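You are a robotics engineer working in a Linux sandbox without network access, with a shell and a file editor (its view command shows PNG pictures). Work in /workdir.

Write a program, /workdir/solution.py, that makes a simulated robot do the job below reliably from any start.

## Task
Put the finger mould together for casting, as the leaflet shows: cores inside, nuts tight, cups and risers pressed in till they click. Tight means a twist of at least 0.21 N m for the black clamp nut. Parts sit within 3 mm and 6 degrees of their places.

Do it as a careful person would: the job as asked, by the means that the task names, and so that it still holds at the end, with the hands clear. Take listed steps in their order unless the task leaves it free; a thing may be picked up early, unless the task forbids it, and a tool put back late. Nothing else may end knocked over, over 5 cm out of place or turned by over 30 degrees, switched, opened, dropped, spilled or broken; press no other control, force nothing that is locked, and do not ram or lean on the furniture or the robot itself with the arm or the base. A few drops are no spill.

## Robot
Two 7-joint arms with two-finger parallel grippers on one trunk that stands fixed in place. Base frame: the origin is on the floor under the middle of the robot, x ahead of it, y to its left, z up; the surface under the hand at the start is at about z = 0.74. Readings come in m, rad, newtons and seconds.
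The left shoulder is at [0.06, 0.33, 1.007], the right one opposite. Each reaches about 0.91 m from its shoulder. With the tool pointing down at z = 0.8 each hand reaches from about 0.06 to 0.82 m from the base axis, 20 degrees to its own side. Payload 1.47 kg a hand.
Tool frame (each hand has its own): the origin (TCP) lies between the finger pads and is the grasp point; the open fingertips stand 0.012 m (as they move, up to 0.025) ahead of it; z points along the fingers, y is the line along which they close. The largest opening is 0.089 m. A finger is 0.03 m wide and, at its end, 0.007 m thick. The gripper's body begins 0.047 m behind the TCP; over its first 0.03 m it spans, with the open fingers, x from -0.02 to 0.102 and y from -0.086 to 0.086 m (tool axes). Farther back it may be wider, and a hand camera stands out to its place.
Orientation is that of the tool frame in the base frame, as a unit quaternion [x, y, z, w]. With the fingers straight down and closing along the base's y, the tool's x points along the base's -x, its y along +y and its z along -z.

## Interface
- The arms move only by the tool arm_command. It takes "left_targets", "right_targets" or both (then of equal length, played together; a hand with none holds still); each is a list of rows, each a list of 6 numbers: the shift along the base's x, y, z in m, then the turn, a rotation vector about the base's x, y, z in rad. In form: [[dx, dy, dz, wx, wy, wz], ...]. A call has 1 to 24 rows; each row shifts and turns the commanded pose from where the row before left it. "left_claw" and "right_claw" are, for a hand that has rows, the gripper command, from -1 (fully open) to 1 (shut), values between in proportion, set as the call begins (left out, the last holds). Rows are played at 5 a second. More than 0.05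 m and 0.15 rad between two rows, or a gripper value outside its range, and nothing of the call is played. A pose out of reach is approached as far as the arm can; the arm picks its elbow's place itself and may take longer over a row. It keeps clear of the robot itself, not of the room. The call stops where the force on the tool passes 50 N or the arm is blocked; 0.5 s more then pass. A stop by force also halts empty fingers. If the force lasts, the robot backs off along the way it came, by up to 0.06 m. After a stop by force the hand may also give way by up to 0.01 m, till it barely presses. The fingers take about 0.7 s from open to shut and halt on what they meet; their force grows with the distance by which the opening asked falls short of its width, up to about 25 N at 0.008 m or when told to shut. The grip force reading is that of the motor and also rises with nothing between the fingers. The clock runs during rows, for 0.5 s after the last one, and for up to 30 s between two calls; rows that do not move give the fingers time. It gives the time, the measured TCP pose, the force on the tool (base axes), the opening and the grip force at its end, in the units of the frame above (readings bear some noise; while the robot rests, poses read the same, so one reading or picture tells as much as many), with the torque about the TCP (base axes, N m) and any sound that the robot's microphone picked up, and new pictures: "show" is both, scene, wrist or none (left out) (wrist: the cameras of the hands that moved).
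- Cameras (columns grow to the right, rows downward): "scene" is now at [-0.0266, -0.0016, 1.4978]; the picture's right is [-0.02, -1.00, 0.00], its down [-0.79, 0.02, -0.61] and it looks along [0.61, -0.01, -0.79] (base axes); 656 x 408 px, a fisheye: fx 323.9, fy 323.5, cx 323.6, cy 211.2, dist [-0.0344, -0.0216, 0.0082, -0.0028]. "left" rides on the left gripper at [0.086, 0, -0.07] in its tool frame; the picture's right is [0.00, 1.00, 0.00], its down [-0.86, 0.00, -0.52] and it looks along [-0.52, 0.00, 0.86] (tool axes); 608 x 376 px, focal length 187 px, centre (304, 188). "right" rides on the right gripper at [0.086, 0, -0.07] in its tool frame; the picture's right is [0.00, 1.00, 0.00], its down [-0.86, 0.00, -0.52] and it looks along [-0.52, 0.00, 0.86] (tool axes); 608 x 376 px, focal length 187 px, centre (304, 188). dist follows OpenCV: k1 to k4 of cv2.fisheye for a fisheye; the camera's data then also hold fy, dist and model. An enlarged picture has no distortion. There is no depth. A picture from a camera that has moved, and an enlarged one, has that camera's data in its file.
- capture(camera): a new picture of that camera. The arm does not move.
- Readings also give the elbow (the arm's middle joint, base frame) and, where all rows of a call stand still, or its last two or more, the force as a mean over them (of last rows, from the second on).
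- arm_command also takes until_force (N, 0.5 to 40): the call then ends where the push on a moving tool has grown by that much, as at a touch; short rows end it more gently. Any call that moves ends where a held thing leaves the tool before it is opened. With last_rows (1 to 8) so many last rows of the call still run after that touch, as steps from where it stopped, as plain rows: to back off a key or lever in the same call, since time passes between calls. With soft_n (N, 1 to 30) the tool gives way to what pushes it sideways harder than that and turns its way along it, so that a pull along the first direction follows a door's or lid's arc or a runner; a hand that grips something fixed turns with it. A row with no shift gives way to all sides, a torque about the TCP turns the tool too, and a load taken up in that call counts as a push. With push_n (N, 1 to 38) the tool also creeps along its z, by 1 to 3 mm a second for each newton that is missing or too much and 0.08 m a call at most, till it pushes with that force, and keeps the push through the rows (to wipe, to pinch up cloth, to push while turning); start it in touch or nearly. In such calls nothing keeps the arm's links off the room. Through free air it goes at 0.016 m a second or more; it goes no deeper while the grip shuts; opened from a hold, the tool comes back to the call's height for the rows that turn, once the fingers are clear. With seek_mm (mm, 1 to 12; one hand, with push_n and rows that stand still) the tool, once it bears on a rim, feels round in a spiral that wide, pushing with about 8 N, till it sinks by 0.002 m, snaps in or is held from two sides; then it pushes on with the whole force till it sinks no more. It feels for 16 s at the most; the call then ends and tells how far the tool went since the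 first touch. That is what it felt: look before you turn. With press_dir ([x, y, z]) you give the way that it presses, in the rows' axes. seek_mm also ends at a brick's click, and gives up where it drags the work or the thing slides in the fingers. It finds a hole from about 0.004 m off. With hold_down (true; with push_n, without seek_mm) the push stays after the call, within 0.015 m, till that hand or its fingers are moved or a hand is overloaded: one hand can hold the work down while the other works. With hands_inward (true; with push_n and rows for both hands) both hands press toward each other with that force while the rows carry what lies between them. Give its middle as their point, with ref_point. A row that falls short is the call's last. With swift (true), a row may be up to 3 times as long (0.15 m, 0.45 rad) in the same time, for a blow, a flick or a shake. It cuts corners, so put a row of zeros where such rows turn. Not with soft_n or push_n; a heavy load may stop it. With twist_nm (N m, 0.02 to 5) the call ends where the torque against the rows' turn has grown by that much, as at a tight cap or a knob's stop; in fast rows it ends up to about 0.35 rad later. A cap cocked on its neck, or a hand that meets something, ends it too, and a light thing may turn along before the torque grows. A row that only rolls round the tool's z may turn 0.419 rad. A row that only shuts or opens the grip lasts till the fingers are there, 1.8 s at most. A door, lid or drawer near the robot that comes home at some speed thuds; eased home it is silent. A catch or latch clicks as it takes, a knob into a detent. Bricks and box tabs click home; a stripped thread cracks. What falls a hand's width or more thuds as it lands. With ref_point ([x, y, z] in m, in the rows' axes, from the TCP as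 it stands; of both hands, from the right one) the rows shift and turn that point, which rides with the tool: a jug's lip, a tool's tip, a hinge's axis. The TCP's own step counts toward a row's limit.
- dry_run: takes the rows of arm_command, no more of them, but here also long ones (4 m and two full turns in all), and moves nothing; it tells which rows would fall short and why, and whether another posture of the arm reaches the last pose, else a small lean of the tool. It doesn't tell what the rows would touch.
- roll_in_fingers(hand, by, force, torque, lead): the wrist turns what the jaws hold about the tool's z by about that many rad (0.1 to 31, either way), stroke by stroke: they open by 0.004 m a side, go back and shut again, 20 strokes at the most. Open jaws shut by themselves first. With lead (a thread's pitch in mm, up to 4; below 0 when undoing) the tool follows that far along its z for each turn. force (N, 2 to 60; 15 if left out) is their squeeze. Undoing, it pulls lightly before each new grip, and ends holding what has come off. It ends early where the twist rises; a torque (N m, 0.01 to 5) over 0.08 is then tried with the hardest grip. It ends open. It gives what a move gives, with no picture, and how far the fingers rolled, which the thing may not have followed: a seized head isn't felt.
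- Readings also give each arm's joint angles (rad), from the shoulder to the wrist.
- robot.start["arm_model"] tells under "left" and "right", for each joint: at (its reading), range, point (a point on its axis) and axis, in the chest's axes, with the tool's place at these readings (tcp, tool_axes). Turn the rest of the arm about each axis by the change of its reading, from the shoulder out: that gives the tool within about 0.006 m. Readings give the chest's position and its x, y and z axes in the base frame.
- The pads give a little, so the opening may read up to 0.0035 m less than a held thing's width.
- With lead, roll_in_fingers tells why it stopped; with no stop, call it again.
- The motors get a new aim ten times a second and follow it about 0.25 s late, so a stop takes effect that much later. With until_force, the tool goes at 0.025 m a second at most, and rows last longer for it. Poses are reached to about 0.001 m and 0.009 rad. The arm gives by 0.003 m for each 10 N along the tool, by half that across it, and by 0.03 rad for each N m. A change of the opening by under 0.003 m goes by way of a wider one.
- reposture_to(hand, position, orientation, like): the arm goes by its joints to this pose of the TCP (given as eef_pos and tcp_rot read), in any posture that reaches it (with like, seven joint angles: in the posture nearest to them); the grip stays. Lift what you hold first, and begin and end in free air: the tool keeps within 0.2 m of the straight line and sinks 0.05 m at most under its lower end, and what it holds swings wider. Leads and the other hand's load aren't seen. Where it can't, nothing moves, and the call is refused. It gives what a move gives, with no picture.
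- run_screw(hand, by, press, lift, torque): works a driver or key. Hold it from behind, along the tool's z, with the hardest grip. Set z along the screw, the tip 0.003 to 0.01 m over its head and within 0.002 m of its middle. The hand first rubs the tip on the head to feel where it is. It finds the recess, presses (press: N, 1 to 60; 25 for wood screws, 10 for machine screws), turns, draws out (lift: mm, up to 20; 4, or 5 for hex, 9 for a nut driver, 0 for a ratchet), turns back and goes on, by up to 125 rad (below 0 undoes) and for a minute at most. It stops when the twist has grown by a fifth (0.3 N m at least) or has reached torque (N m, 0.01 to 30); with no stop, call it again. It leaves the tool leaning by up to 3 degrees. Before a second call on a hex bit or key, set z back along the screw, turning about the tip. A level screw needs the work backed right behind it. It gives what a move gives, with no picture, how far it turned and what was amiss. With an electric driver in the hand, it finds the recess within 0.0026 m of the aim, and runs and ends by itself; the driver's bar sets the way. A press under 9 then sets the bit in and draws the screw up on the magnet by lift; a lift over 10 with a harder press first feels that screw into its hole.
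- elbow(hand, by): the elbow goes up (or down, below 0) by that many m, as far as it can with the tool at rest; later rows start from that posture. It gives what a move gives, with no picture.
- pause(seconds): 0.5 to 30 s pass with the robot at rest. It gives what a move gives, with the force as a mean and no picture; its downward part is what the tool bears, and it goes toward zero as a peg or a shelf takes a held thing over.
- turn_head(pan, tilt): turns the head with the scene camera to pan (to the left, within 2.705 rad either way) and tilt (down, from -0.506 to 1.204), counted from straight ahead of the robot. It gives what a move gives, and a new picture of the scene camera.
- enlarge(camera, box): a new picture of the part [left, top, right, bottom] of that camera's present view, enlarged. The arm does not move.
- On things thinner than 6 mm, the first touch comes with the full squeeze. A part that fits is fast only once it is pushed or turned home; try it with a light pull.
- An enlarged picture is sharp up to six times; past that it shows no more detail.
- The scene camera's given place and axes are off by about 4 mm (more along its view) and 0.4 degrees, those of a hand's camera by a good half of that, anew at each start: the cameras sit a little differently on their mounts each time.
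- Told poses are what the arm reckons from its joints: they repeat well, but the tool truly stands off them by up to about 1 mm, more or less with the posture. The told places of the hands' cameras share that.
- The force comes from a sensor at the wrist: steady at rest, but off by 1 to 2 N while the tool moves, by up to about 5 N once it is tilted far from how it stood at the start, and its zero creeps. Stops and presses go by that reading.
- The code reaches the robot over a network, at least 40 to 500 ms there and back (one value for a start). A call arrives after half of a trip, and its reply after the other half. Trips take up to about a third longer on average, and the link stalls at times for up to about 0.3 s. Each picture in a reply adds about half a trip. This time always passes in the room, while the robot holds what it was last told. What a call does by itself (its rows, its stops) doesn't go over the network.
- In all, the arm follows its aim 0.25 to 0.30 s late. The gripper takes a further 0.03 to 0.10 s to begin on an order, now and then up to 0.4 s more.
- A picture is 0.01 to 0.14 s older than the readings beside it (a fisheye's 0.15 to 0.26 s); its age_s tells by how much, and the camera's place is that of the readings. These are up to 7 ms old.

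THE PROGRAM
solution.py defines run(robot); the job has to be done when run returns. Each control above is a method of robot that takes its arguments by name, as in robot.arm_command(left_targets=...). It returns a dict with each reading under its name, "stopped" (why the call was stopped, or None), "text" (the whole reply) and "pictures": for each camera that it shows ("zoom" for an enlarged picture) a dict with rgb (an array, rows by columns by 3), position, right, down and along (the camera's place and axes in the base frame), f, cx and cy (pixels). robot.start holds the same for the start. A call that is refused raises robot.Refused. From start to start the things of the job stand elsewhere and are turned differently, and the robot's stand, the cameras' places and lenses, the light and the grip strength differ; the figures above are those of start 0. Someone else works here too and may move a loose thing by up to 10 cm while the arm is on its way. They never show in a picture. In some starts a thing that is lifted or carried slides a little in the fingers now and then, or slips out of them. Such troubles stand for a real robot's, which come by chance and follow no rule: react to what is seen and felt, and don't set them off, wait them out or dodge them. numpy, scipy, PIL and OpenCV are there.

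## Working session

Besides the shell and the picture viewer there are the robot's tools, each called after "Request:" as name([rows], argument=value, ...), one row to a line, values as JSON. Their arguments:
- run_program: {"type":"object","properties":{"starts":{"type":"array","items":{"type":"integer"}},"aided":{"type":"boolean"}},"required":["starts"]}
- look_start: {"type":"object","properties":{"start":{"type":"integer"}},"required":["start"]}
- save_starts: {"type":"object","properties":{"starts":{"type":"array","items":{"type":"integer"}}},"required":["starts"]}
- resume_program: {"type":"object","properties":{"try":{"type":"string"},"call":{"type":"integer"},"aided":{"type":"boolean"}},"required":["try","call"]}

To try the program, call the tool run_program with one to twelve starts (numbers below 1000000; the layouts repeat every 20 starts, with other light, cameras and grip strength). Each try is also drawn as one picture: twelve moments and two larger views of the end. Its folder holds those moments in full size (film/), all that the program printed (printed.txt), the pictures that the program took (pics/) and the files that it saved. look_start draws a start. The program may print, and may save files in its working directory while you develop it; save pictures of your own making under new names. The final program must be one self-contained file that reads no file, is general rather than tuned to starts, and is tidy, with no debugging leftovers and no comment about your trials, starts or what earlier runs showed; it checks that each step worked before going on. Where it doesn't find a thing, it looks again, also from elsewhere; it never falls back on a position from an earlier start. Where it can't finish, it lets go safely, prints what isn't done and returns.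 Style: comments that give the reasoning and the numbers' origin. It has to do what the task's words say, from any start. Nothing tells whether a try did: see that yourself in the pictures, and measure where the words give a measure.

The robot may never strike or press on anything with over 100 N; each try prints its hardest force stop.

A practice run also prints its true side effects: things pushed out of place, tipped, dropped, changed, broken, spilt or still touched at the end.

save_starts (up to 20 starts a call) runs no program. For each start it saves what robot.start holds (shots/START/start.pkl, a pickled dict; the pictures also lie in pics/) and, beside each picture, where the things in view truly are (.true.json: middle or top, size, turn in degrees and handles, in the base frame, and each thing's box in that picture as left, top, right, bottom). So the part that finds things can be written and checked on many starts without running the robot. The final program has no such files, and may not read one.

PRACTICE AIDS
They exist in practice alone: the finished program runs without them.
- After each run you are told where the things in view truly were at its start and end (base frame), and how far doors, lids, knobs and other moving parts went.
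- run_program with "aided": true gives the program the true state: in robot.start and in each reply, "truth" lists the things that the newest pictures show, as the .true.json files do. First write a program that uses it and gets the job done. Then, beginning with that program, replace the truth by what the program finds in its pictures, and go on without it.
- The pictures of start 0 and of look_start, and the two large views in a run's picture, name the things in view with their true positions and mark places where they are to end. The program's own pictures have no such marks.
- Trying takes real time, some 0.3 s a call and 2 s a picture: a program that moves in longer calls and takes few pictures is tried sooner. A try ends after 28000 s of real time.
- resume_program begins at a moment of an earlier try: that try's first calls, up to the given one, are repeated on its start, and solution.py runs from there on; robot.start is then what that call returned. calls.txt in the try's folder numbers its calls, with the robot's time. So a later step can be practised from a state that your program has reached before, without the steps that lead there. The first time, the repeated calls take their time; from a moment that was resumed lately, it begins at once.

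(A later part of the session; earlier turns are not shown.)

```bash
cd /workdir; cat src/g_room.py
```

```text
# ---------------------------------------------------------------------------
# What is known of the table, and how it is kept up to date.
# ---------------------------------------------------------------------------

COUNTS = {ORANGE: 1, GREY: 1, DOWEL: 2, CORE: 3, WASHER: 2, NUT: 2, CUP: 3, RISER: 3}
# The stretch of table that the arms can reach.
NEAR_RIGHT, FAR_LEFT = np.array([0.17, -0.52]), np.array([0.84, 0.68])
# The share of its edges that must show in a close view for a thing to count as seen.
SEEN = 0.55


def fisheye_pixel(picture, point):
    q = np.array([picture[axis] for axis in ("right", "down", "along")]) @ (point - picture["position"])
    angle = np.arctan2(np.hypot(q[0], q[1]), q[2])
    bent = angle * (1 + np.dot(picture["dist"], angle ** np.array([2, 4, 6, 8])))
    return [picture["cx"], picture["cy"]] + picture["f"] * bent * unit(q[:2])


def match(thing, view, others):
    """Fit a thing in a close view, from starts around where it is expected; the nearest good fit counts."""
    shape, starts = thing.shape, [thing.pose]
    step, rings = (6 * MM, 2) if shape.radius > 0.05 and shape is not CORE else (3 * MM, 1)
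    if thing.eye is not None and rings == 1:
        # From afar it can't be told on which level a part stands that is close to an edge.
        levels = np.unique(np.round(Terrain(others).under(thing.skin, 3) - thing.skin[:, 2].min(), 3))
        starts += [slid(thing.pose, thing.middle, thing.eye, rise) for rise in levels if 2 * MM < abs(rise) < 0.025][:3]
        if shape is not CORE and thing.pose[2, 2] < 0.9:
            starts.insert(0, flat(*thing.middle[:2], bottom(shape, thing.pose)))
    fits = []
    for x, y in sorted(product(range(-rings, rings + 1), repeat=2), key=np.linalg.norm):
        fits += [settle(Thing(shape, shifted(T, step * np.array([x, y, 0]))), [view], others, step) for T in starts]
        if best(fits).score > 0.8:
            break
    found = settle(best(fits), [view], others, 1.5 * MM)
    if shape is NUT:
        found = best([settle(Thing(NUT, found.pose @ flat(0, 0, 0, yaw)), [view], others, 1.5 * MM) for yaw in (0, 0.26, -0.26)])
    if found.score < 0.65:
        # It may rest askew on something.
        askew = [fit(shape, shifted(found.pose, rise * EZ), [view], 0.006, 0.2, 4 * MM, others=others) for rise in (0, 4 * MM)]
        found = best(askew) if best(askew).score > found.score + 0.15 else found
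    return found


class Room:
    def __init__(self, robot):
        state = dict(robot.start)
        self.robot, self.hands = robot, {name: Hand(robot, name, state) for name in SHOULDERS}
        self.fixtures, self.loose, self.refuted, self.vacated = [], [], [], []
        # The mould: its pose, its parts with their poses in its frame, and the same as things in the room.
        self.mould, self.built, self.assembly = None, [(PLATE, np.eye(4))], []
        # The head camera's true pose is its told one, moved by this.
        self.stand = np.eye(4)

    @property
    def things(self):
        return self.fixtures + self.assembly + self.loose

    def terrain(self, without=()):
        return Terrain([thing for thing in self.things if thing not in without])

    def around(self, thing):
        """The things that may hide a part of this one."""
        return [other for other in self.things if other is not thing and other.shape is not LEAFLET
                and np.min(other.shape.distance(carry(inverse(other.pose), thing.corners))) < 0.04]

    @property
    def top(self):
        """Which of the mould's parts is the uppermost of the three big ones."""
        return max(k for k, (shape, _) in enumerate(self.built) if shape in (PLATE, ORANGE, GREY))

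    def set_mould(self, T):
        """Take the mould's pose from that of its top. The plate is alike both ways round, so it is
        counted such that the cores' heads point to the robot, or else to its left."""
        yaw = yaw_of(T)
        if self.top == 0 and np.cos(yaw - (-1.9 if self.mould is None else yaw_of(self.mould))) < 0:
            yaw += np.pi
        self.mould = flat(T[0, 3], T[1, 3], TABLE, yaw)
        self.assembly = [Thing(shape, self.mould @ place) for shape, place in self.built]

    def add(self, shape, place):
        self.built.append((shape, place))
        self.assembly.append(Thing(shape, self.mould @ place))

    def replace(self, old, new):
        for things in (self.fixtures, self.loose):
            if old in things:
                things[things.index(old)] = new

    def outstanding(self, shape):
        """How many of these parts are neither in the mould nor in a hand."""
        held = [hand.load.shape for hand in self.hands.values() if hand.load]
        return COUNTS[shape] - ([built for built, _ in self.built] + held).count(shape)

    def use(self, name):
        """The named hand; the other one makes way."""
        for hand in self.hands.values():
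            if hand.name != name:
                hand.park(self.terrain())
        self.hands[name].raise_elbow(0.06)
        return self.hands[name]

    def vantage(self, point, height, across=None):
        """Bring a hand's camera over a point, if need be with this direction running across its picture."""
        yaws = np.arange(12) * np.pi / 6 if across is None else np.arctan2(across[0], -across[1]) + np.array([0, np.pi])
        options, terrain = [], self.terrain()
        for hand, yaw, back in product(self.hands.values(), yaws, (0.0, 0.04, 0.09)):
            T = hand.above(upright(point - back * heading(yaw), yaw), height, terrain)
            cost = Posture(hand.shoulder, T).strain + 20 * (back + T[2, 3]) + 2 * gap(hand.pose, T)[0]
            options.append((cost, hand.name, T))
        cost, name, T = min(options, key=lambda option: option[0])
        if np.isinf(cost):
            raise Mishap("no hand can look there")
        self.use(name).travel(T, terrain, OPEN)
        return self.hands[name]

    def survey(self):
        """Take stock of the whole table with the head camera, from eight enlarged pictures."""
        for hand in self.hands.values():
            hand.park(self.terrain())
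        head, views = self.robot.turn_head(pan=0.15, tilt=1.0)["pictures"]["scene"], []
        for (x, half), y in product(((0.33, 62), (0.62, 54)), (-0.3, -0.02, 0.26, 0.54)):
            u, v = fisheye_pixel(head, np.array([x, y, TABLE + 0.01]))
            reply = self.robot.enlarge(camera="scene", box=[int(k) for k in (u - half, v - half, u + half, v + half)])
            views.append(View(reply["pictures"]["zoom"], self.stand))
        self.take_stock(mosaic(views, NEAR_RIGHT, FAR_LEFT))

    def take_stock(self, view):
        search, fixtures, loose = Search(view), [], []
        top, place = self.built[self.top]
        for shape in (RACK, ORANGE, GREY, PLATE, BLOCK):
            if shape is top:
                found = search.large(shape, place[2, 3])
                if found and (self.mould is None or gap(found.pose, self.mould @ place)[0] > 4 * MM):
                    self.set_mould(found.pose)
            elif shape in (RACK, BLOCK):
                fixtures.append(search.large(shape))
            elif shape is not PLATE and self.outstanding(shape):
                loose.append(search.large(shape))
        if self.mould is None:
            raise Mishap("the clamp plate isn't to be seen")
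        fixtures, loose = [thing for thing in fixtures if thing], [thing for thing in loose if thing]
        leaflet = search.leaflet(self.mould[0, 3] + 0.06)
        bases = fixtures + loose + self.assembly
        loose += self.parts(search, {shape: self.outstanding(shape) for shape in COUNTS}, bases, self.assembly)
        fixtures += search.clutter(fixtures[0]) if fixtures and fixtures[0].shape is RACK else []
        for thing in fixtures + loose + [leaflet] * bool(leaflet):
            thing.eye = view.eye
        self.fixtures = self.merged(self.fixtures, fixtures + [leaflet] * bool(leaflet), lambda shape: shape in (RACK, BLOCK, LEAFLET))
        self.loose = self.merged(self.loose, loose, self.outstanding)

    def parts(self, search, wanted, bases, known):
        """The cores and small parts in a search, other than the known ones."""
        for thing in known:
            if thing.shape not in (PLATE, ORANGE, GREY, RACK):
                search.claim(thing, True)
        bars, found = search.blue_bars(), []
        for kinds in ((NUT, RISER), (CUP, WASHER, DOWEL)):
            found += search.small({shape: wanted[shape] for shape in kinds if wanted.get(shape)}, bases, self.refuted)
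        return found + search.cores(bars, wanted.get(CORE, 0), bases + found)

    @staticmethod
    def merged(old, new, count):
        """The new things; but a close sighting stays if it still fits, and so does a thing that was overlooked."""
        def same(a, b):
            reach = 0.015 if a.shape is CORE else 0.004
            axis = 1 if a.shape.radius > 0.05 else 2
            return a.shape is b.shape and np.linalg.norm(a.middle - b.middle) < reach and a.pose[:3, axis] @ b.pose[:3, axis] > 0.98

        things = [next((known for known in old if known.eye is None and same(known, thing)), thing) for thing in new]
        for known in old:
            alike = [thing for thing in things if thing.shape is known.shape]
            if len(alike) < count(known.shape) and all(np.linalg.norm(thing.middle - known.middle) > 0.02 for thing in alike):
                things.append(known)
        return things

    def align(self):
        """The head camera's given pose is off by mm. Close looks at the big things tell by how much."""
        afar, close = [], []
        big = [thing for thing in self.things if thing.shape in (PLATE, ORANGE, GREY, RACK, BLOCK)]
        eye = next(thing.eye for thing in self.things if thing.eye is not None)
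        for thing in sorted(big, key=lambda thing: -thing.middle[1]):
            hand = self.vantage(thing.middle, 0.06 + 0.8 * thing.shape.radius)
            found = match(thing, hand.look(thing.corners, 16), self.around(thing))
            if found.score > SEEN:
                afar.append(thing.pose[:3, 3])
                close.append(found.pose[:3, 3])
                self.set_mould(found.pose) if thing.shape is PLATE else self.replace(thing, found)

        def stand(x):
            return shifted(turned(np.eye(4), x[3:], eye), x[:3])

        def truly(points, T):
            start, rays = carry(T, eye), (points - eye) @ T[:3, :3].T
            return start + rays * (points[:, 2:] - start[2]) / rays[:, 2:]

        def misfit(x):
            off = truly(np.reshape(afar, (-1, 3)), stand(x)) - np.reshape(close, (-1, 3))
            return np.r_[off[:, :2].ravel() / MM, x[:3] / 0.005, x[3:] / 0.007]

        self.stand = stand(optimize.least_squares(misfit, np.zeros(6), loss="soft_l1", f_scale=2, x_scale=0.005).x)
        for thing in [thing for thing in self.things if thing.eye is not None]:
            by = truly(thing.middle[None], self.stand)[0] - thing.middle
            self.replace(thing, Thing(thing.shape, shifted(thing.pose, by), thing.score, carry(self.stand, eye)))

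    def search_near(self, hand, centre, half, grain=0.55 * MM):
        """A search in what a hand's camera sees of a square of the table."""
        square = centre * [1, 1, 0] + [(x, y, z) for x, y, z in product((-half, half), (-half, half), (TABLE, TABLE + 0.03))]
        view = hand.look(square)
        view.blinds += [Thing(hand.load.shape, view.tool @ inverse(hand.load.G))] if hand.load else []
        return Search(mosaic([view], centre[:2] - 1.3 * half, centre[:2] + 1.3 * half, grain))

    def find_near(self, hand, shape, centre, half):
        """Add what a hand's camera finds there of this kind of part. Returns whether there was any."""
        search = self.search_near(hand, centre, half)
        if shape in (ORANGE, GREY):
            found = [thing for thing in [search.large(shape)] if thing]
        else:
            known = [thing for thing in self.things if np.linalg.norm(thing.middle - centre) < 2 * half + thing.shape.radius]
            bases = [thing for thing in known if thing.shape.radius > 0.05 and thing.shape is not LEAFLET]
            found = self.parts(search, {shape: 1}, bases, known)
        found = [thing for thing in found if thing.score > SEEN]
        self.loose += [Thing(shape, thing.pose, thing.score, search.view.eye) for thing in found]
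        return bool(found)

    def comb(self, shape):
        """Look for a part with the hands' cameras, which see what is hidden from the head."""
        for y, x in product(np.arange(0.54, -0.45, -0.19), (0.29, 0.47, 0.65)):
            centre = np.array([x, y, TABLE])
            try:
                if self.find_near(self.vantage(centre, 0.16), shape, centre, 0.11):
                    return
            except Mishap:
                continue

    def inspect(self, core):
        """A core's height, slant and roll only show from close by. Returns the core as it lies, or None."""
        view = self.vantage(core.middle, 0.09, core.pose[:3, 1]).look(core.corners, 20)
        ends = carry(core.pose, np.outer([-0.5, 0.5], EY) * CORE_LENGTH)
        poses = np.array(core_poses(*ends, core.eye, 7 * MM) + [core.pose])
        within = cv2.distanceTransform(paints(view.rgb)["blue"], cv2.DIST_L2, 3)
        within = np.minimum(within, 3 * MM * view.f / np.linalg.norm(view.eye - core.middle))
        merit = lookup(within, view.project(carry_each(poses, np.outer(np.linspace(-0.064, 0.064, 33), EY)))).mean(1)
        others, fits = self.around(core), []
        for _ in range(4):
            T = poses[merit.argmax()]
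            merit[np.abs(poses[:, :3, 3] - T[:3, 3]).max(1) < 3.5 * MM] = -1
            fits += [settle(Thing(CORE, R), [view]) for R in rolled(T)]
        found = best([settle(Thing(CORE, R), [view], others, 2 * MM) for R in rolled(best(fits).pose)])
        return self.confirm(core, found)

    def sight(self, hand, thing):
        """Look closely at a part, and at its neighbours. Returns the part as it lies, or None."""
        near = [other for other in self.loose if other.eye is not None and other.shape.radius < 0.05
                and np.linalg.norm(other.middle - thing.middle) < 0.05 and other is not thing]
        view = hand.look(np.vstack([part.corners for part in [thing] + near]), 12)
        for other in near:
            found = match(other, view, self.around(other))
            if found.score > 0.7 and len(view.edges(other.shape, found.pose)[0]) > 40:
                self.replace(other, grounded(found, view.eye, self.around(other)))
        others = self.around(thing)
        return self.confirm(thing, grounded(match(thing, view, others), view.eye, others))

    def confirm(self, thing, found):
        if found.score < SEEN:
            self.loose.remove(thing)
            self.refuted.append(thing)
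            return None
        self.replace(thing, found)
        return found

    def sight_mould(self, hand):
        """Find the mould from where the hand is. Returns whether it was near to where it was expected."""
        top, place = self.assembly[self.top], self.built[self.top][1]
        view = hand.look(top.corners)
        view.blinds += [Thing(hand.load.shape, view.tool @ inverse(hand.load.G))] if hand.load else []
        found = match(top, view, self.assembly[self.top + 1:])
        if found.score > SEEN:
            self.set_mould(found.pose)
            return True
        hand.lift(0.1)
        found = self.search_near(hand, top.middle, 0.22, 1.1 * MM).large(top.shape, place[2, 3])
        if not found:
            raise Mishap("the mould isn't where it was")
        self.set_mould(found.pose)
        return False

    def spots(self, without, shunning):
        """Free, level places on the table or the rack's board, away from these points. The table's edges
        aren't known, so only the stretch between the big things counts."""
        feet = [carry(thing.pose, [(0, -0.2, 0), (0, 0.2, 0)]) if thing.shape is LEAFLET else thing.middle + 0.7 * (thing.corners - thing.middle)
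                for thing in self.things + self.vacated if thing.shape in (PLATE, ORANGE, GREY, RACK, BLOCK, LEAFLET)]
        inside = np.zeros(Terrain.SIZE, np.uint8)
        cv2.fillConvexPoly(inside, cv2.convexHull((np.vstack(feet)[:, :2] / MM - Terrain.FIRST)[:, ::-1].astype(np.int32)), 1)
        heights = self.terrain(without).map(0)
        even = (cv2.morphologyEx(heights, cv2.MORPH_GRADIENT, disc(1)) < 0.3 * MM) & (heights < TABLE + 9.6 * MM)
        room = cv2.distanceTransform(inside * even, cv2.DIST_L2, 3)
        for point, radius in shunning:
            cv2.circle(room, (point[:2] / MM - Terrain.FIRST)[::-1].astype(int).tolist(), int(radius / MM), 0, -1)
        spots = []
        while room.max() > 24 and len(spots) < 30:
            i, j = np.unravel_index(room.argmax(), room.shape)
            spots.append(np.r_[(Terrain.FIRST + [i, j]) * MM, heights[i, j]])
            cv2.circle(room, (int(j), int(i)), 60, 0, -1)
        return spots
```

```bash
cd /workdir; cat src/h_job.py; ls dev; cat dev/build.py dev/lib.py dev/t_plan.py dev/plan_all.sh dev/pr.sh
```

```text
# ---------------------------------------------------------------------------
# The job.
# ---------------------------------------------------------------------------

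class Step:
    """A step of the leaflet: the parts' places in the mould's frame, and how far over its place a part first
    meets its hole or stud (all in mm)."""

    def __init__(self, shape, places, height, entry):
        self.shape, self.entry = shape, entry * MM
        self.places = [pose(np.array([x, y, height]) * MM) for x, y in places]


# Cores lie with 1.3 mm between their heads and the halves, so that the grey half can come down past the heads.
STEPS = [Step(ORANGE, [(0, 0)], 10, 56), Step(DOWEL, DOWEL_HOLES, 10, 16), Step(CORE, [(x, -9.3) for x in LANES], 26, 5),
         Step(GREY, [(0, 0)], 26, 40), Step(WASHER, STUDS, 42, 24), Step(NUT, STUDS, 50.7, 15.3),
         Step(CUP, CUP_HOLES, 35.5, 6.5), Step(RISER, RISER_HOLES, 35, 7)]
# A nut slides down its stud until it is this far over its seat; the studs are M8, with a pitch of 1.25 mm.
THREAD_START, PITCH = 8.1 * MM, 1.25
# The task asks for 0.21 N m; the rest allows for the error of the wrist's sensor.
TIGHT = 0.3
# A part counts as home within this height of its place: half of what the task allows.
HOME = 1.5 * MM
MOST_MISHAPS = 10


def rests_on(upper, lower):
    """Whether a part of one thing lies over another, so that the other can't be lifted."""
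    skin = upper.skin
    roof = Terrain([lower]).under(skin)
    over = roof > TABLE + MM
    return over.sum() > 2 and np.all(skin[over, 2] > roof[over] - 2.5 * MM)


class Job:
    def __init__(self, robot):
        self.robot, self.room = robot, Room(robot)
        # Tool poses that have gone wrong, with a cost for trying them again.
        self.shunned = []

    @property
    def carrier(self):
        return next((hand for hand in self.room.hands.values() if hand.load), None)

    def begin(self):
        for hand in self.room.hands.values():
            if not hand.calibrate():
                hand.park(self.room.terrain())
                hand.calibrate()
        self.room.survey()
        self.room.align()

    def do(self, step):
        """Fill the places of one step. After a mishap the table is looked at anew."""
        mishaps = 0
        while step.places:
            try:
                self.advance(step, mishaps)
            except Mishap as mishap:
                mishaps += 1
                print(f"{step.shape.name}: {mishap}")
                if mishaps > MOST_MISHAPS:
                    raise
                self.stale = True

    def advance(self, step, mishaps):
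        room = self.room
        if self.carrier:
            self.put_away(self.carrier)
        if self.stale or len(self.parts(step)) < len(step.places):
            self.stale = False
            room.survey()
        if not self.parts(step) or mishaps % 4 == 3:
            room.comb(step.shape)
        for core in [part for part in room.loose if part.shape is CORE and part.eye is not None]:
            if not room.inspect(core) and step.shape is CORE:
                raise Mishap("a core isn't where it seemed to be")
        if not self.parts(step):
            raise Mishap("none is to be seen")
        part, place = self.choose(step)
        if place is None:
            self.move_aside(part)
        else:
            self.bring(part, step, place)

    def parts(self, step):
        return [part for part in self.room.loose if part.shape is step.shape]

    def planner(self, shape, place, without=(), shunning=()):
        room = self.room
        goal = None if place is None else room.mould @ place
        return Planner(shape, goal, room.terrain(without), lambda: room.spots(without, shunning), self.shunned)

    def blockers(self, part, place):
        """The loose parts that lie on this one, or where it is to go."""
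        fitted = Thing(part.shape, self.room.mould @ place).skin
        return [other for other in self.room.loose if other is not part
                and (rests_on(other, part) or np.any(Terrain([other]).under(fitted, 2) > fitted[:, 2] - MM))]

    def choose(self, step):
        """The next part and its place; or, with no place, a part that is in the way."""
        room, parts, places = self.room, self.parts(step), step.places
        costs = np.array([[self.planner(step.shape, place, [part]).take(part.pose).cost + 50 * bool(self.blockers(part, place))
                           for place in places] for part in parts])
        count = min(costs.shape)
        pairings = [list(zip(rows, columns)) for rows in permutations(range(len(parts)), count)
                    for columns in permutations(range(len(places)), count)]
        pairs = min(pairings, key=lambda pairs: sum(min(costs[pair], 1e3) for pair in pairs))
        # Of the best pairing, a lying part goes first, while the mould still has room for a leaning hand.
        i, k = min(pairs, key=lambda pair: costs[pair] - 15 * (step.shape is not CORE and parts[pair[0]].pose[2, 2] < 0.7))
        blockers = self.blockers(parts[i], places[k])
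        # What would be done if no loose parts were there shows which of them are in the hand's way.
        for part in parts if np.isinf(costs[i, k]) else ():
            planner = self.planner(step.shape, places[k], room.loose)
            take = planner.take(part.pose)
            for move in (take, planner.put(take.hand, take.grip)) if np.isfinite(take.cost) else ():
                blockers += [other for other in room.loose if other is not part
                             and crowding(move.tool[None], move.grip, SLACK_TO_TAKE, Terrain([other]))[0] > CROWDING[1]]
        for other in blockers:
            if np.isfinite(self.planner(other.shape, None, [other]).take(other.pose).cost):
                return other, None
        if np.isinf(costs[i, k]):
            self.shunned.clear()
            raise Mishap("no hand can get at it")
        return parts[i], places[k]

    def move_aside(self, part):
        print(f"moving a {part.shape.name} out of the way")
        shunning = [(part.middle, 0.1), (self.room.mould[:3, 3], 0.16 + part.shape.radius)]
        hand = self.take(part, None, shunning)
        self.set_down(hand, self.planner(part.shape, None, (), shunning).put(hand.name, hand.load.grip))

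    def put_away(self, hand):
        hand.lift(0.03)
        self.set_down(hand, self.planner(hand.load.shape, None).put(hand.name, hand.load.grip))

    def bring(self, part, step, place):
        """Take a part to its place, over as many changes of grip as that needs."""
        for _ in range(5):
            hand = self.take(part, place)
            for _ in range(3):
                move = self.planner(part.shape, place).put(hand.name, hand.load.grip)
                if not move.final:
                    part = self.set_down(hand, move)
                    break
                if self.put_in(hand, move, step):
                    self.room.add(step.shape, place)
                    step.places[:] = [other for other in step.places if other is not place]
                    print(f"{step.shape.name} is in place")
                    return
            else:
                raise Mishap("the mould wasn't found")
        raise Mishap("no good grip was found")

    def reachable(self, hand, move, onward=None):
        """Ask the arm itself; what it can't do is left out of later plans."""
        stops = [shifted(move.tool, 0.05 * EZ), move.tool]
        for last in (move, onward) if onward else (move,):
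            stops += [] if last is move else [stops[0], shifted(last.tool, 0.05 * EZ), last.tool]
            if not hand.reaches(stops):
                hand.raise_elbow(0.01)
                if not hand.reaches(stops):
                    self.shunned.append((hand.name, last.tool, np.inf))
                    return False
        return True

    def take(self, part, place, shunning=()):
        """Look at a part from over its grasp, take it and lift it clear. Returns the hand."""
        room, shape, looked = self.room, part.shape, None
        for _ in range(12):
            planner = self.planner(shape, place, [part], shunning)
            move = planner.take(part.pose)
            if np.isinf(move.cost):
                raise Mishap("no hand can get at it")
            hand = room.use(move.hand)
            if not self.reachable(hand, move, planner.put(move.hand, move.grip)):
                continue
            if looked is hand:
                break
            hand.travel(hand.above(move.tool, 0.05, room.terrain()), room.terrain(), OPEN)
            seen = room.sight(hand, part)
            if seen:
                part, looked = seen, hand
            elif shape.radius < 0.05 and room.find_near(hand, shape, part.middle, 0.05):
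                part = room.loose[-1]
            else:
                self.shunned.append((hand.name, move.tool, 1))
                raise Mishap("it isn't where it seemed to be")
        else:
            raise Mishap("no grasp is in reach")
        terrain, grip = room.terrain(), move.grip
        opening = grip.width + 2 * SLACK_TO_TAKE
        hand.travel(shifted(move.tool, (hand.aim[2, 3] - move.tool[2, 3]) * EZ), terrain, opening)
        hand.go(shifted(move.tool, 0.022 * EZ))
        hand.play(steps(hand.aim, move.tool, 4 * MM), until_force=TOUCH)
        if hand.pose[2, 3] < move.tool[2, 3] + 2 * MM:
            hand.claw(0)
        if not -4 * MM < hand.opening - grip.width < 3.2 * MM:
            self.shunned.append((hand.name, move.tool, 3))
            self.let_go(hand, opening)
            room.replace(part, Thing(shape, part.pose, part.score, carry(hand.pose, hand.camera[:3, 3])))
            raise Mishap("the fingers didn't close on it")
        # The pads centre the part and square it up; it keeps its place along and across them.
        off = inverse(move.tool) @ hand.pose
        hand.load = Load(shape, grip, grip.G @ pose(off[:3, 3] * [1, 0, 1], turn(rotvec(off[:3, :3]) * EY)))
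        room.loose.remove(part)
        room.vacated.append(part)
        hand.lift(max(0.02, hand.lack(hand.aim[None], room.terrain(), 15 * MM)[0]))
        return hand

    def let_go(self, hand, opening):
        hand.load = None
        hand.claw(opening)
        hand.lift(max(0.05, hand.lack(hand.aim[None], self.room.terrain(), 10 * MM)[0]))

    def find_in_hand(self, hand):
        """Measure how the part sits between the pads. One camera tells its distance badly, so it is
        taken to be where it was gripped, unless it fits the picture clearly better as having slid."""
        load = hand.load
        view = hand.look(Thing(load.shape, hand.pose @ inverse(load.G)).corners)
        T, axes, pads = view.tool @ inverse(load.G), view.tool[:3, :3], carry(load.G, 0.018 * EZ)
        found = fit(load.shape, T, [view], (1 * MM, 0.4 * MM, 0.4 * MM), (0.01, 0.02, 0.01), 2 * MM, axes, pads)
        if found.score < 0.85:
            starts = [shifted(turned(T, axes[:, 1] * pitch, carry(T, pads)), -drop * EZ)
                      for pitch in (0, 0.06, -0.06, 0.14, -0.14) for drop in (0, 3 * MM, 6 * MM)]
            slipped = best([fit(load.shape, start, [view], (3 * MM, 0.4 * MM, 2 * MM), (0.01, 0.08, 0.01), 3 * MM, axes, pads)
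                            for start in starts])
            found = slipped if slipped.score > found.score + 0.06 else found
        if found.score > 0.4:
            load.G = inverse(found.pose) @ view.tool

    def lower(self, hand, T, entry, beyond=1.5 * MM):
        """Feel down to the tool pose T, most slowly where the part enters. Returns how far short it ends."""
        start, mouth, inside, end = (shifted(T, height * EZ) for height in (entry + 8 * MM, entry + 2 * MM, max(entry - 3 * MM, 0), -beyond))
        hand.go(start)
        hand.play(steps(start, mouth, 2 * MM) + steps(mouth, inside, MM) + steps(inside, end, 3 * MM if entry > 0.01 else MM), until_force=TOUCH)
        return hand.pose[2, 3] - T[2, 3]

    def set_down(self, hand, move):
        """Leave the load on a free place. Returns it as a thing."""
        room, load = self.room, hand.load
        if np.isinf(move.cost):
            raise Mishap("there is no free place to set it down")
        hand.travel(hand.above(move.tool, 0.02, room.terrain()), room.terrain())
        self.find_in_hand(hand)
        if self.lower(hand, move.T @ load.G, 0, 3 * MM) > 5 * MM:
            self.shunned.append((hand.name, move.tool, np.inf))
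            raise Mishap("something stands where it was to be set down")
        T = levelled(load.shape, move.T)
        part = Thing(load.shape, shifted(T, (bottom(load.shape, move.T) - bottom(load.shape, T)) * EZ))
        room.loose.append(part)
        self.let_go(hand, load.grip.width + 2 * SLACK_TO_LEAVE)
        return part

    def put_in(self, hand, move, step):
        """Fit the load into the mould. Returns False, with the part still held, if the mould has been moved."""
        room, load, shape = self.room, hand.load, step.shape
        place = inverse(room.mould) @ move.T
        for attempt in range(4):
            terrain = room.terrain()
            hover = hand.above(room.mould @ place @ load.grip.G, step.entry + 0.012, terrain)
            # A half hides what is under it, so the mould is looked at from beside it.
            asides = [hand.above(shifted(hover, side * 0.14 * room.mould[:3, 1]), 0, terrain) for side in (1, -1)]
            aside = min(asides, key=lambda T: Posture(hand.shoulder, T).strain + 30 * T[2, 3] + 3 * T[0, 3])
            hand.travel(aside if shape in (ORANGE, GREY) else hover, terrain)
            if not room.sight_mould(hand):
                return False
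            if shape in (ORANGE, GREY):
                hand.travel(hand.above(room.mould @ place @ load.grip.G, step.entry + 0.012, room.terrain()), room.terrain())
            self.find_in_hand(hand)
            T, hand.sounds = room.mould @ place @ load.G, ""
            short = self.lower(hand, T, step.entry, 0.5 * MM if shape is CORE else 1.5 * MM)
            touch, wanted = short, THREAD_START + 2.5 * MM if shape is NUT else 3.5 * MM if shape in (CUP, RISER) else HOME
            for _ in range(2 if shape is not CORE and attempt else 1 if shape is not CORE else 0):
                if short > wanted and "snap" not in hand.sounds:
                    hand.play([hand.aim] * 2, push_n=6, seek_mm=3 + attempt // 2, press_dir=[0, 0, -1])
                    short = hand.pose[2, 3] - T[2, 3]
            if short < wanted or "snap" in hand.sounds:
                if shape is NUT:
                    self.tighten(hand, T)
                if shape not in (CUP, RISER) or self.press(hand):
                    self.let_go(hand, load.grip.width + 2 * SLACK_TO_LEAVE)
                    self.check(hand, shape, place)
                    return True
            print(f"the {shape.name} didn't go home; it stopped {short / MM:.1f} mm short")
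            # Where a peg met the top of the mould tells how far down it sits in the fingers.
            if shape in (DOWEL, CUP, RISER) and abs(touch - step.entry) < 5 * MM:
                load.G = shifted(load.G, (touch - step.entry) * EZ)
            hand.lift(max(hover[2, 3] - hand.aim[2, 3], 5 * MM))
        self.shunned.append((hand.name, move.tool, 3))
        raise Mishap("it wouldn't go in")

    def press(self, hand):
        """Press a cup or a riser in until it clicks."""
        for force in (12, 22):
            hand.play(steps(hand.aim, shifted(hand.aim, -(3 + 0.3 * force) * MM * EZ), MM), until_force=force)
            if "snap" in hand.sounds:
                return True
        return False

    def tighten(self, hand, T):
        """Spin a nut down. The tool follows the thread, so its height tells whether the nut stopped on its seat."""
        hand.load = None
        for _ in range(6):
            reply = hand.call("roll_in_fingers", hand=hand.name, by=31, force=15, torque=TIGHT, lead=PITCH)
            hand.aim = hand.pose
            if "torque asked for" in (reply["stopped"] or ""):
                return
        self.let_go(hand, 0.04)
        raise Mishap("the nut didn't come tight")

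    def check(self, hand, shape, place):
        """See that a part has stayed in its place; if it hasn't, it counts as loose again."""
        room = self.room
        meant = Thing(shape, room.mould @ place)
        view = hand.look(meant.corners)
        loose = 2 * MM if shape is CORE else (0.7 * MM, 0.7 * MM, 3 * MM)
        found = best([fit(shape, shifted(meant.pose, rise * EZ), [view], loose, 0.04, 2 * MM, others=room.assembly) for rise in (0, 3 * MM)])
        off, angle = np.linalg.norm(found.middle - meant.middle), np.linalg.norm(between(found.pose[:3, 2], EZ))
        if found.score < 0.35:
            raise Mishap("it isn't to be seen in its place")
        if off > 2.2 * MM or angle > 0.07:
            room.loose.append(found)
            raise Mishap(f"it lies {off / MM:.1f} mm and {np.degrees(angle):.0f} degrees off its place")

    def end(self):
        """Set down what is still held, and take the hands away."""
        for action in [lambda: self.carrier and self.put_away(self.carrier)] + [lambda hand=hand: hand.park(self.room.terrain()) for hand in self.room.hands.values()]:
            try:
                action()
            except (Mishap, self.robot.Refused) as trouble:
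                print(f"while clearing away: {trouble}")


def run(robot):
    job = Job(robot)
    job.stale = False
    try:
        job.begin()
        for step in STEPS:
            job.do(step)
    except (Mishap, robot.Refused) as trouble:
        print(f"giving up: {trouble}")
    job.end()
    left = [f"{len(step.places)} x {step.shape.name}" for step in STEPS if step.places]
    print("not done: " + ", ".join(left) if left else "the mould is together")
arm0.py
base0.py
build.py
cal0.pkl
cand0.pkl
cand1.pkl
cand10.pkl
cand11.pkl
cand12.pkl
cand13.pkl
cand14.pkl
cand15.pkl
cand16.pkl
cand17.pkl
cand18.pkl
cand19.pkl
cand2.pkl
cand3.pkl
cand4.pkl
cand5.pkl
cand6.pkl
cand7.pkl
cand8.pkl
cand9.pkl
dims.py
found0.pkl
found1.pkl
found10.pkl
found11.pkl
found12.pkl
found13.pkl
found14.pkl
found15.pkl
found16.pkl
found17.pkl
found18.pkl
found19.pkl
found2.pkl
found3.pkl
found4.pkl
found5.pkl
found6.pkl
found7.pkl
found8.pkl
found9.pkl
lib.py
meas.py
mosaic.py
plan_all.sh
pr.sh
rows.pkl
sheet.py
t_bar.py
t_cand.py
t_cand2.py
t_cand3.py
t_dim.py
t_find.py
t_jaw.py
t_leaf.py
t_miss.py
t_mos.py
t_plan.py
x1.py
x10.py
x2.py
x3.py
x4.py
x5.py
x6.py
x7.py
x8.py
x9.py
xh.py
import sys,glob
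# build.py [extra files]: src/*.py (+ extra) -> solution.py
parts=[open(f).read() for f in sorted(glob.glob('/workdir/src/*.py'))]+[open(f).read() for f in sys.argv[1:]]
open('/workdir/solution.py','w').write(''.join(parts)); compile(''.join(parts),'s','exec')
import sys,pickle,glob,json,time,os
sys.path.insert(0,'/workdir/dev')
for _f in sorted(glob.glob('/workdir/src/*.py')): exec(compile(open(_f).read(),_f,'exec'))
from PIL import Image
from sheet import sheet
np.set_printoptions(precision=3,suppress=True,linewidth=160)
def mount0(h):
    c=pickle.load(open('/workdir/dev/cal0.pkl','rb'))[h]; return pose(c[:3]*MM,turn(c[3:6]*MM).T)
def draw(view,fits,scale=1,crop=None,others=()):
    im=cv2.resize(view.rgb,None,fx=scale,fy=scale,interpolation=cv2.INTER_CUBIC); U=[]
    for f in fits:
        p,t,w=view.edges(f.shape,f.pose,others)
        if len(p)==0: continue
        uv=(view.project(p)+.5)*scale-.5; U.append(uv)
        for q,ww in zip(uv,w): cv2.circle(im,(int(q[0]*16),int(q[1]*16)),14,(0,255,0) if ww>.9 else (255,0,255),-1,cv2.LINE_AA,4)
    if crop and U:
        U=np.vstack(U); a=np.maximum(U.min(0)-crop,0).astype(int); b=(U.max(0)+crop).astype(int); im=im[a[1]:b[1],a[0]:b[0]]
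    return im
def show(T): return f"{np.round(T[:3,3]*1000,2)} yaw {np.degrees(yaw_of(T)):.2f} z {np.round(T[:3,2],4)}"
def quiver(view,shape,T,scale=2,gain=10,others=(),reach=3):
    im=cv2.resize(view.rgb,None,fx=scale,fy=scale,interpolation=cv2.INTER_CUBIC)
    p,t,w=view.edges(shape,T,others); n,s,tr=view.snap(p,t,reach); uv=(view.project(p)+.5)*scale-.5
    for q,a,b,c in zip(uv,n,s,tr):
        e=q+a*b*gain; cv2.circle(im,(int(q[0]*16),int(q[1]*16)),16,(0,255,0),-1,cv2.LINE_AA,4)
        if c>.3: cv2.line(im,(int(q[0]*16),int(q[1]*16)),(int(e[0]*16),int(e[1]*16)),(0,0,255),1,cv2.LINE_AA,4)
    return im
exec(open('dev/t_find.py').read().split('if __name__')[0])
import copy
SH={s.name:s for s in (PLATE,ORANGE,GREY,CORE,DOWEL,WASHER,CUP,RISER,NUT,RACK,BLOCK,LEAFLET)}
def load(n):
    room=Room.__new__(Room); room.hands={}; room.fixtures,room.loose,room.refuted,room.vacated=[],[],[],[]; room.mould,room.built,room.assembly=None,[(PLATE,np.eye(4))],[]
    for name,T,s,lo,hi in pickle.load(open(f'dev/found{n}.pkl','rb')):
        sh=SH.get(name) or Shape('clutter',[box(*zip(lo/MM,hi/MM))],step=50)
        if sh is CORE and T[2,2]<-.5: T=rolled(T)[2]
        if sh is PLATE: room.set_mould(T)
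        else: (room.loose if sh in COUNTS else room.fixtures).append(Thing(sh,T,s))
    tr=truth(n); off=np.array([t for t in tr if 'plate' in t['name']][0]['centre'])[:2]-room.mould[:2,3]; eye=np.array([-.01,0,1.49])
    for i,t in enumerate(room.loose):
        if t.shape is CORE:
            c=min([x for x in tr if 'core' in x['name']],key=lambda x:np.linalg.norm(x['centre']-t.middle))
            if np.linalg.norm(c['centre']-t.middle)<.03:
                T=min(rolled(t.pose),key=lambda R:abs(np.degrees(np.arccos(R[2,2].clip(-1,1)))-c['tilt'])+.1*np.degrees(gap(R,t.pose)[1])); m=carry(T,CORE.middle)
                room.loose[i]=Thing(CORE,slid(T,m,eye,c['centre'][2]-m[2]))
        elif t.shape is NUT and t.pose[2,2]<.9: room.loose[i]=Thing(NUT,flat(*t.middle[:2],TABLE))
        else: room.loose[i]=grounded(t,eye,room.fixtures)
    job=Job.__new__(Job); job.room=room; job.shunned=[]; return job
def tilt(m): return round(np.degrees(np.arccos(-m.tool[2,2].clip(-1,1))))
def settled(shape,M):
    T=levelled(shape,M); return Thing(shape,shifted(T,(bottom(shape,M)-bottom(shape,T))*EZ))
for n in map(int,sys.argv[1:]):
    t0=time.time(); job=load(n); room=job.room; out=[]
    for step in copy.copy(STEPS):
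        step=copy.copy(step); step.places=list(step.places); k=0
        while step.places and k<6:
            k+=1
            try: part,place=job.choose(step)
            except Mishap as e: out.append(f'!!{step.shape.name} {[(p.middle.round(3).tolist(),p.pose[2,:3].round(2).tolist(),job.planner(p.shape,None,[p]).rate((p.pose@twins(p.shape))[None],.004,1.5)[0].min().round(1)) for p in job.parts(step)]} goal {job.planner(step.shape,step.places[0]).cost.min():.1f}'); break
            shun=() if place is not None else [(part.middle,.1),(room.mould[:3,3],.16+part.shape.radius)]
            s=('ASIDE ' if place is None else '')+part.shape.name[:3]; c0=None
            for hop in range(5):
                m=job.planner(part.shape,place,[part],shun).take(part.pose); room.loose.remove(part); room.vacated.append(part); c0=c0 or m.cost
                p=job.planner(part.shape,place,(),shun).put(m.hand,m.grip); s+=f' {m.hand[0]}{GRIPS[part.shape].index(m.grip)}/{tilt(m)}>{tilt(p)}'
                if np.isinf(p.cost): s+='!!INF'; step.places=[]; break
                if p.final: room.add(part.shape,place); step.places[:]=[o for o in step.places if o is not place]; break
                part=settled(part.shape,p.T); room.loose.append(part)
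                if place is None: break
            if c0>3.5 or hop or place is None: out.append(f'{s} c{c0:.1f}')
    print(n,f'{time.time()-t0:.0f}s',' | '.join(out),flush=True)
export OMP_NUM_THREADS=1; (python3 dev/t_plan.py 0 1 2 3 4 5 6 7 8 9 > /tmp/f1.txt 2>&1 & python3 dev/t_plan.py 10 11 12 13 14 15 16 17 18 19 > /tmp/f2.txt 2>&1; wait); cat /tmp/f1.txt /tmp/f2.txt
grep -v "^left_\|^right_" $1/printed.txt | sed -e "s/'eef_pos': \[[^]]*\], //; s/'contact_force'/F/; s/'mean force'/mF/; s/, 'gripper_force': [0-9.]*//; s/'stopped': //; s/stopped in row/row/g"
```

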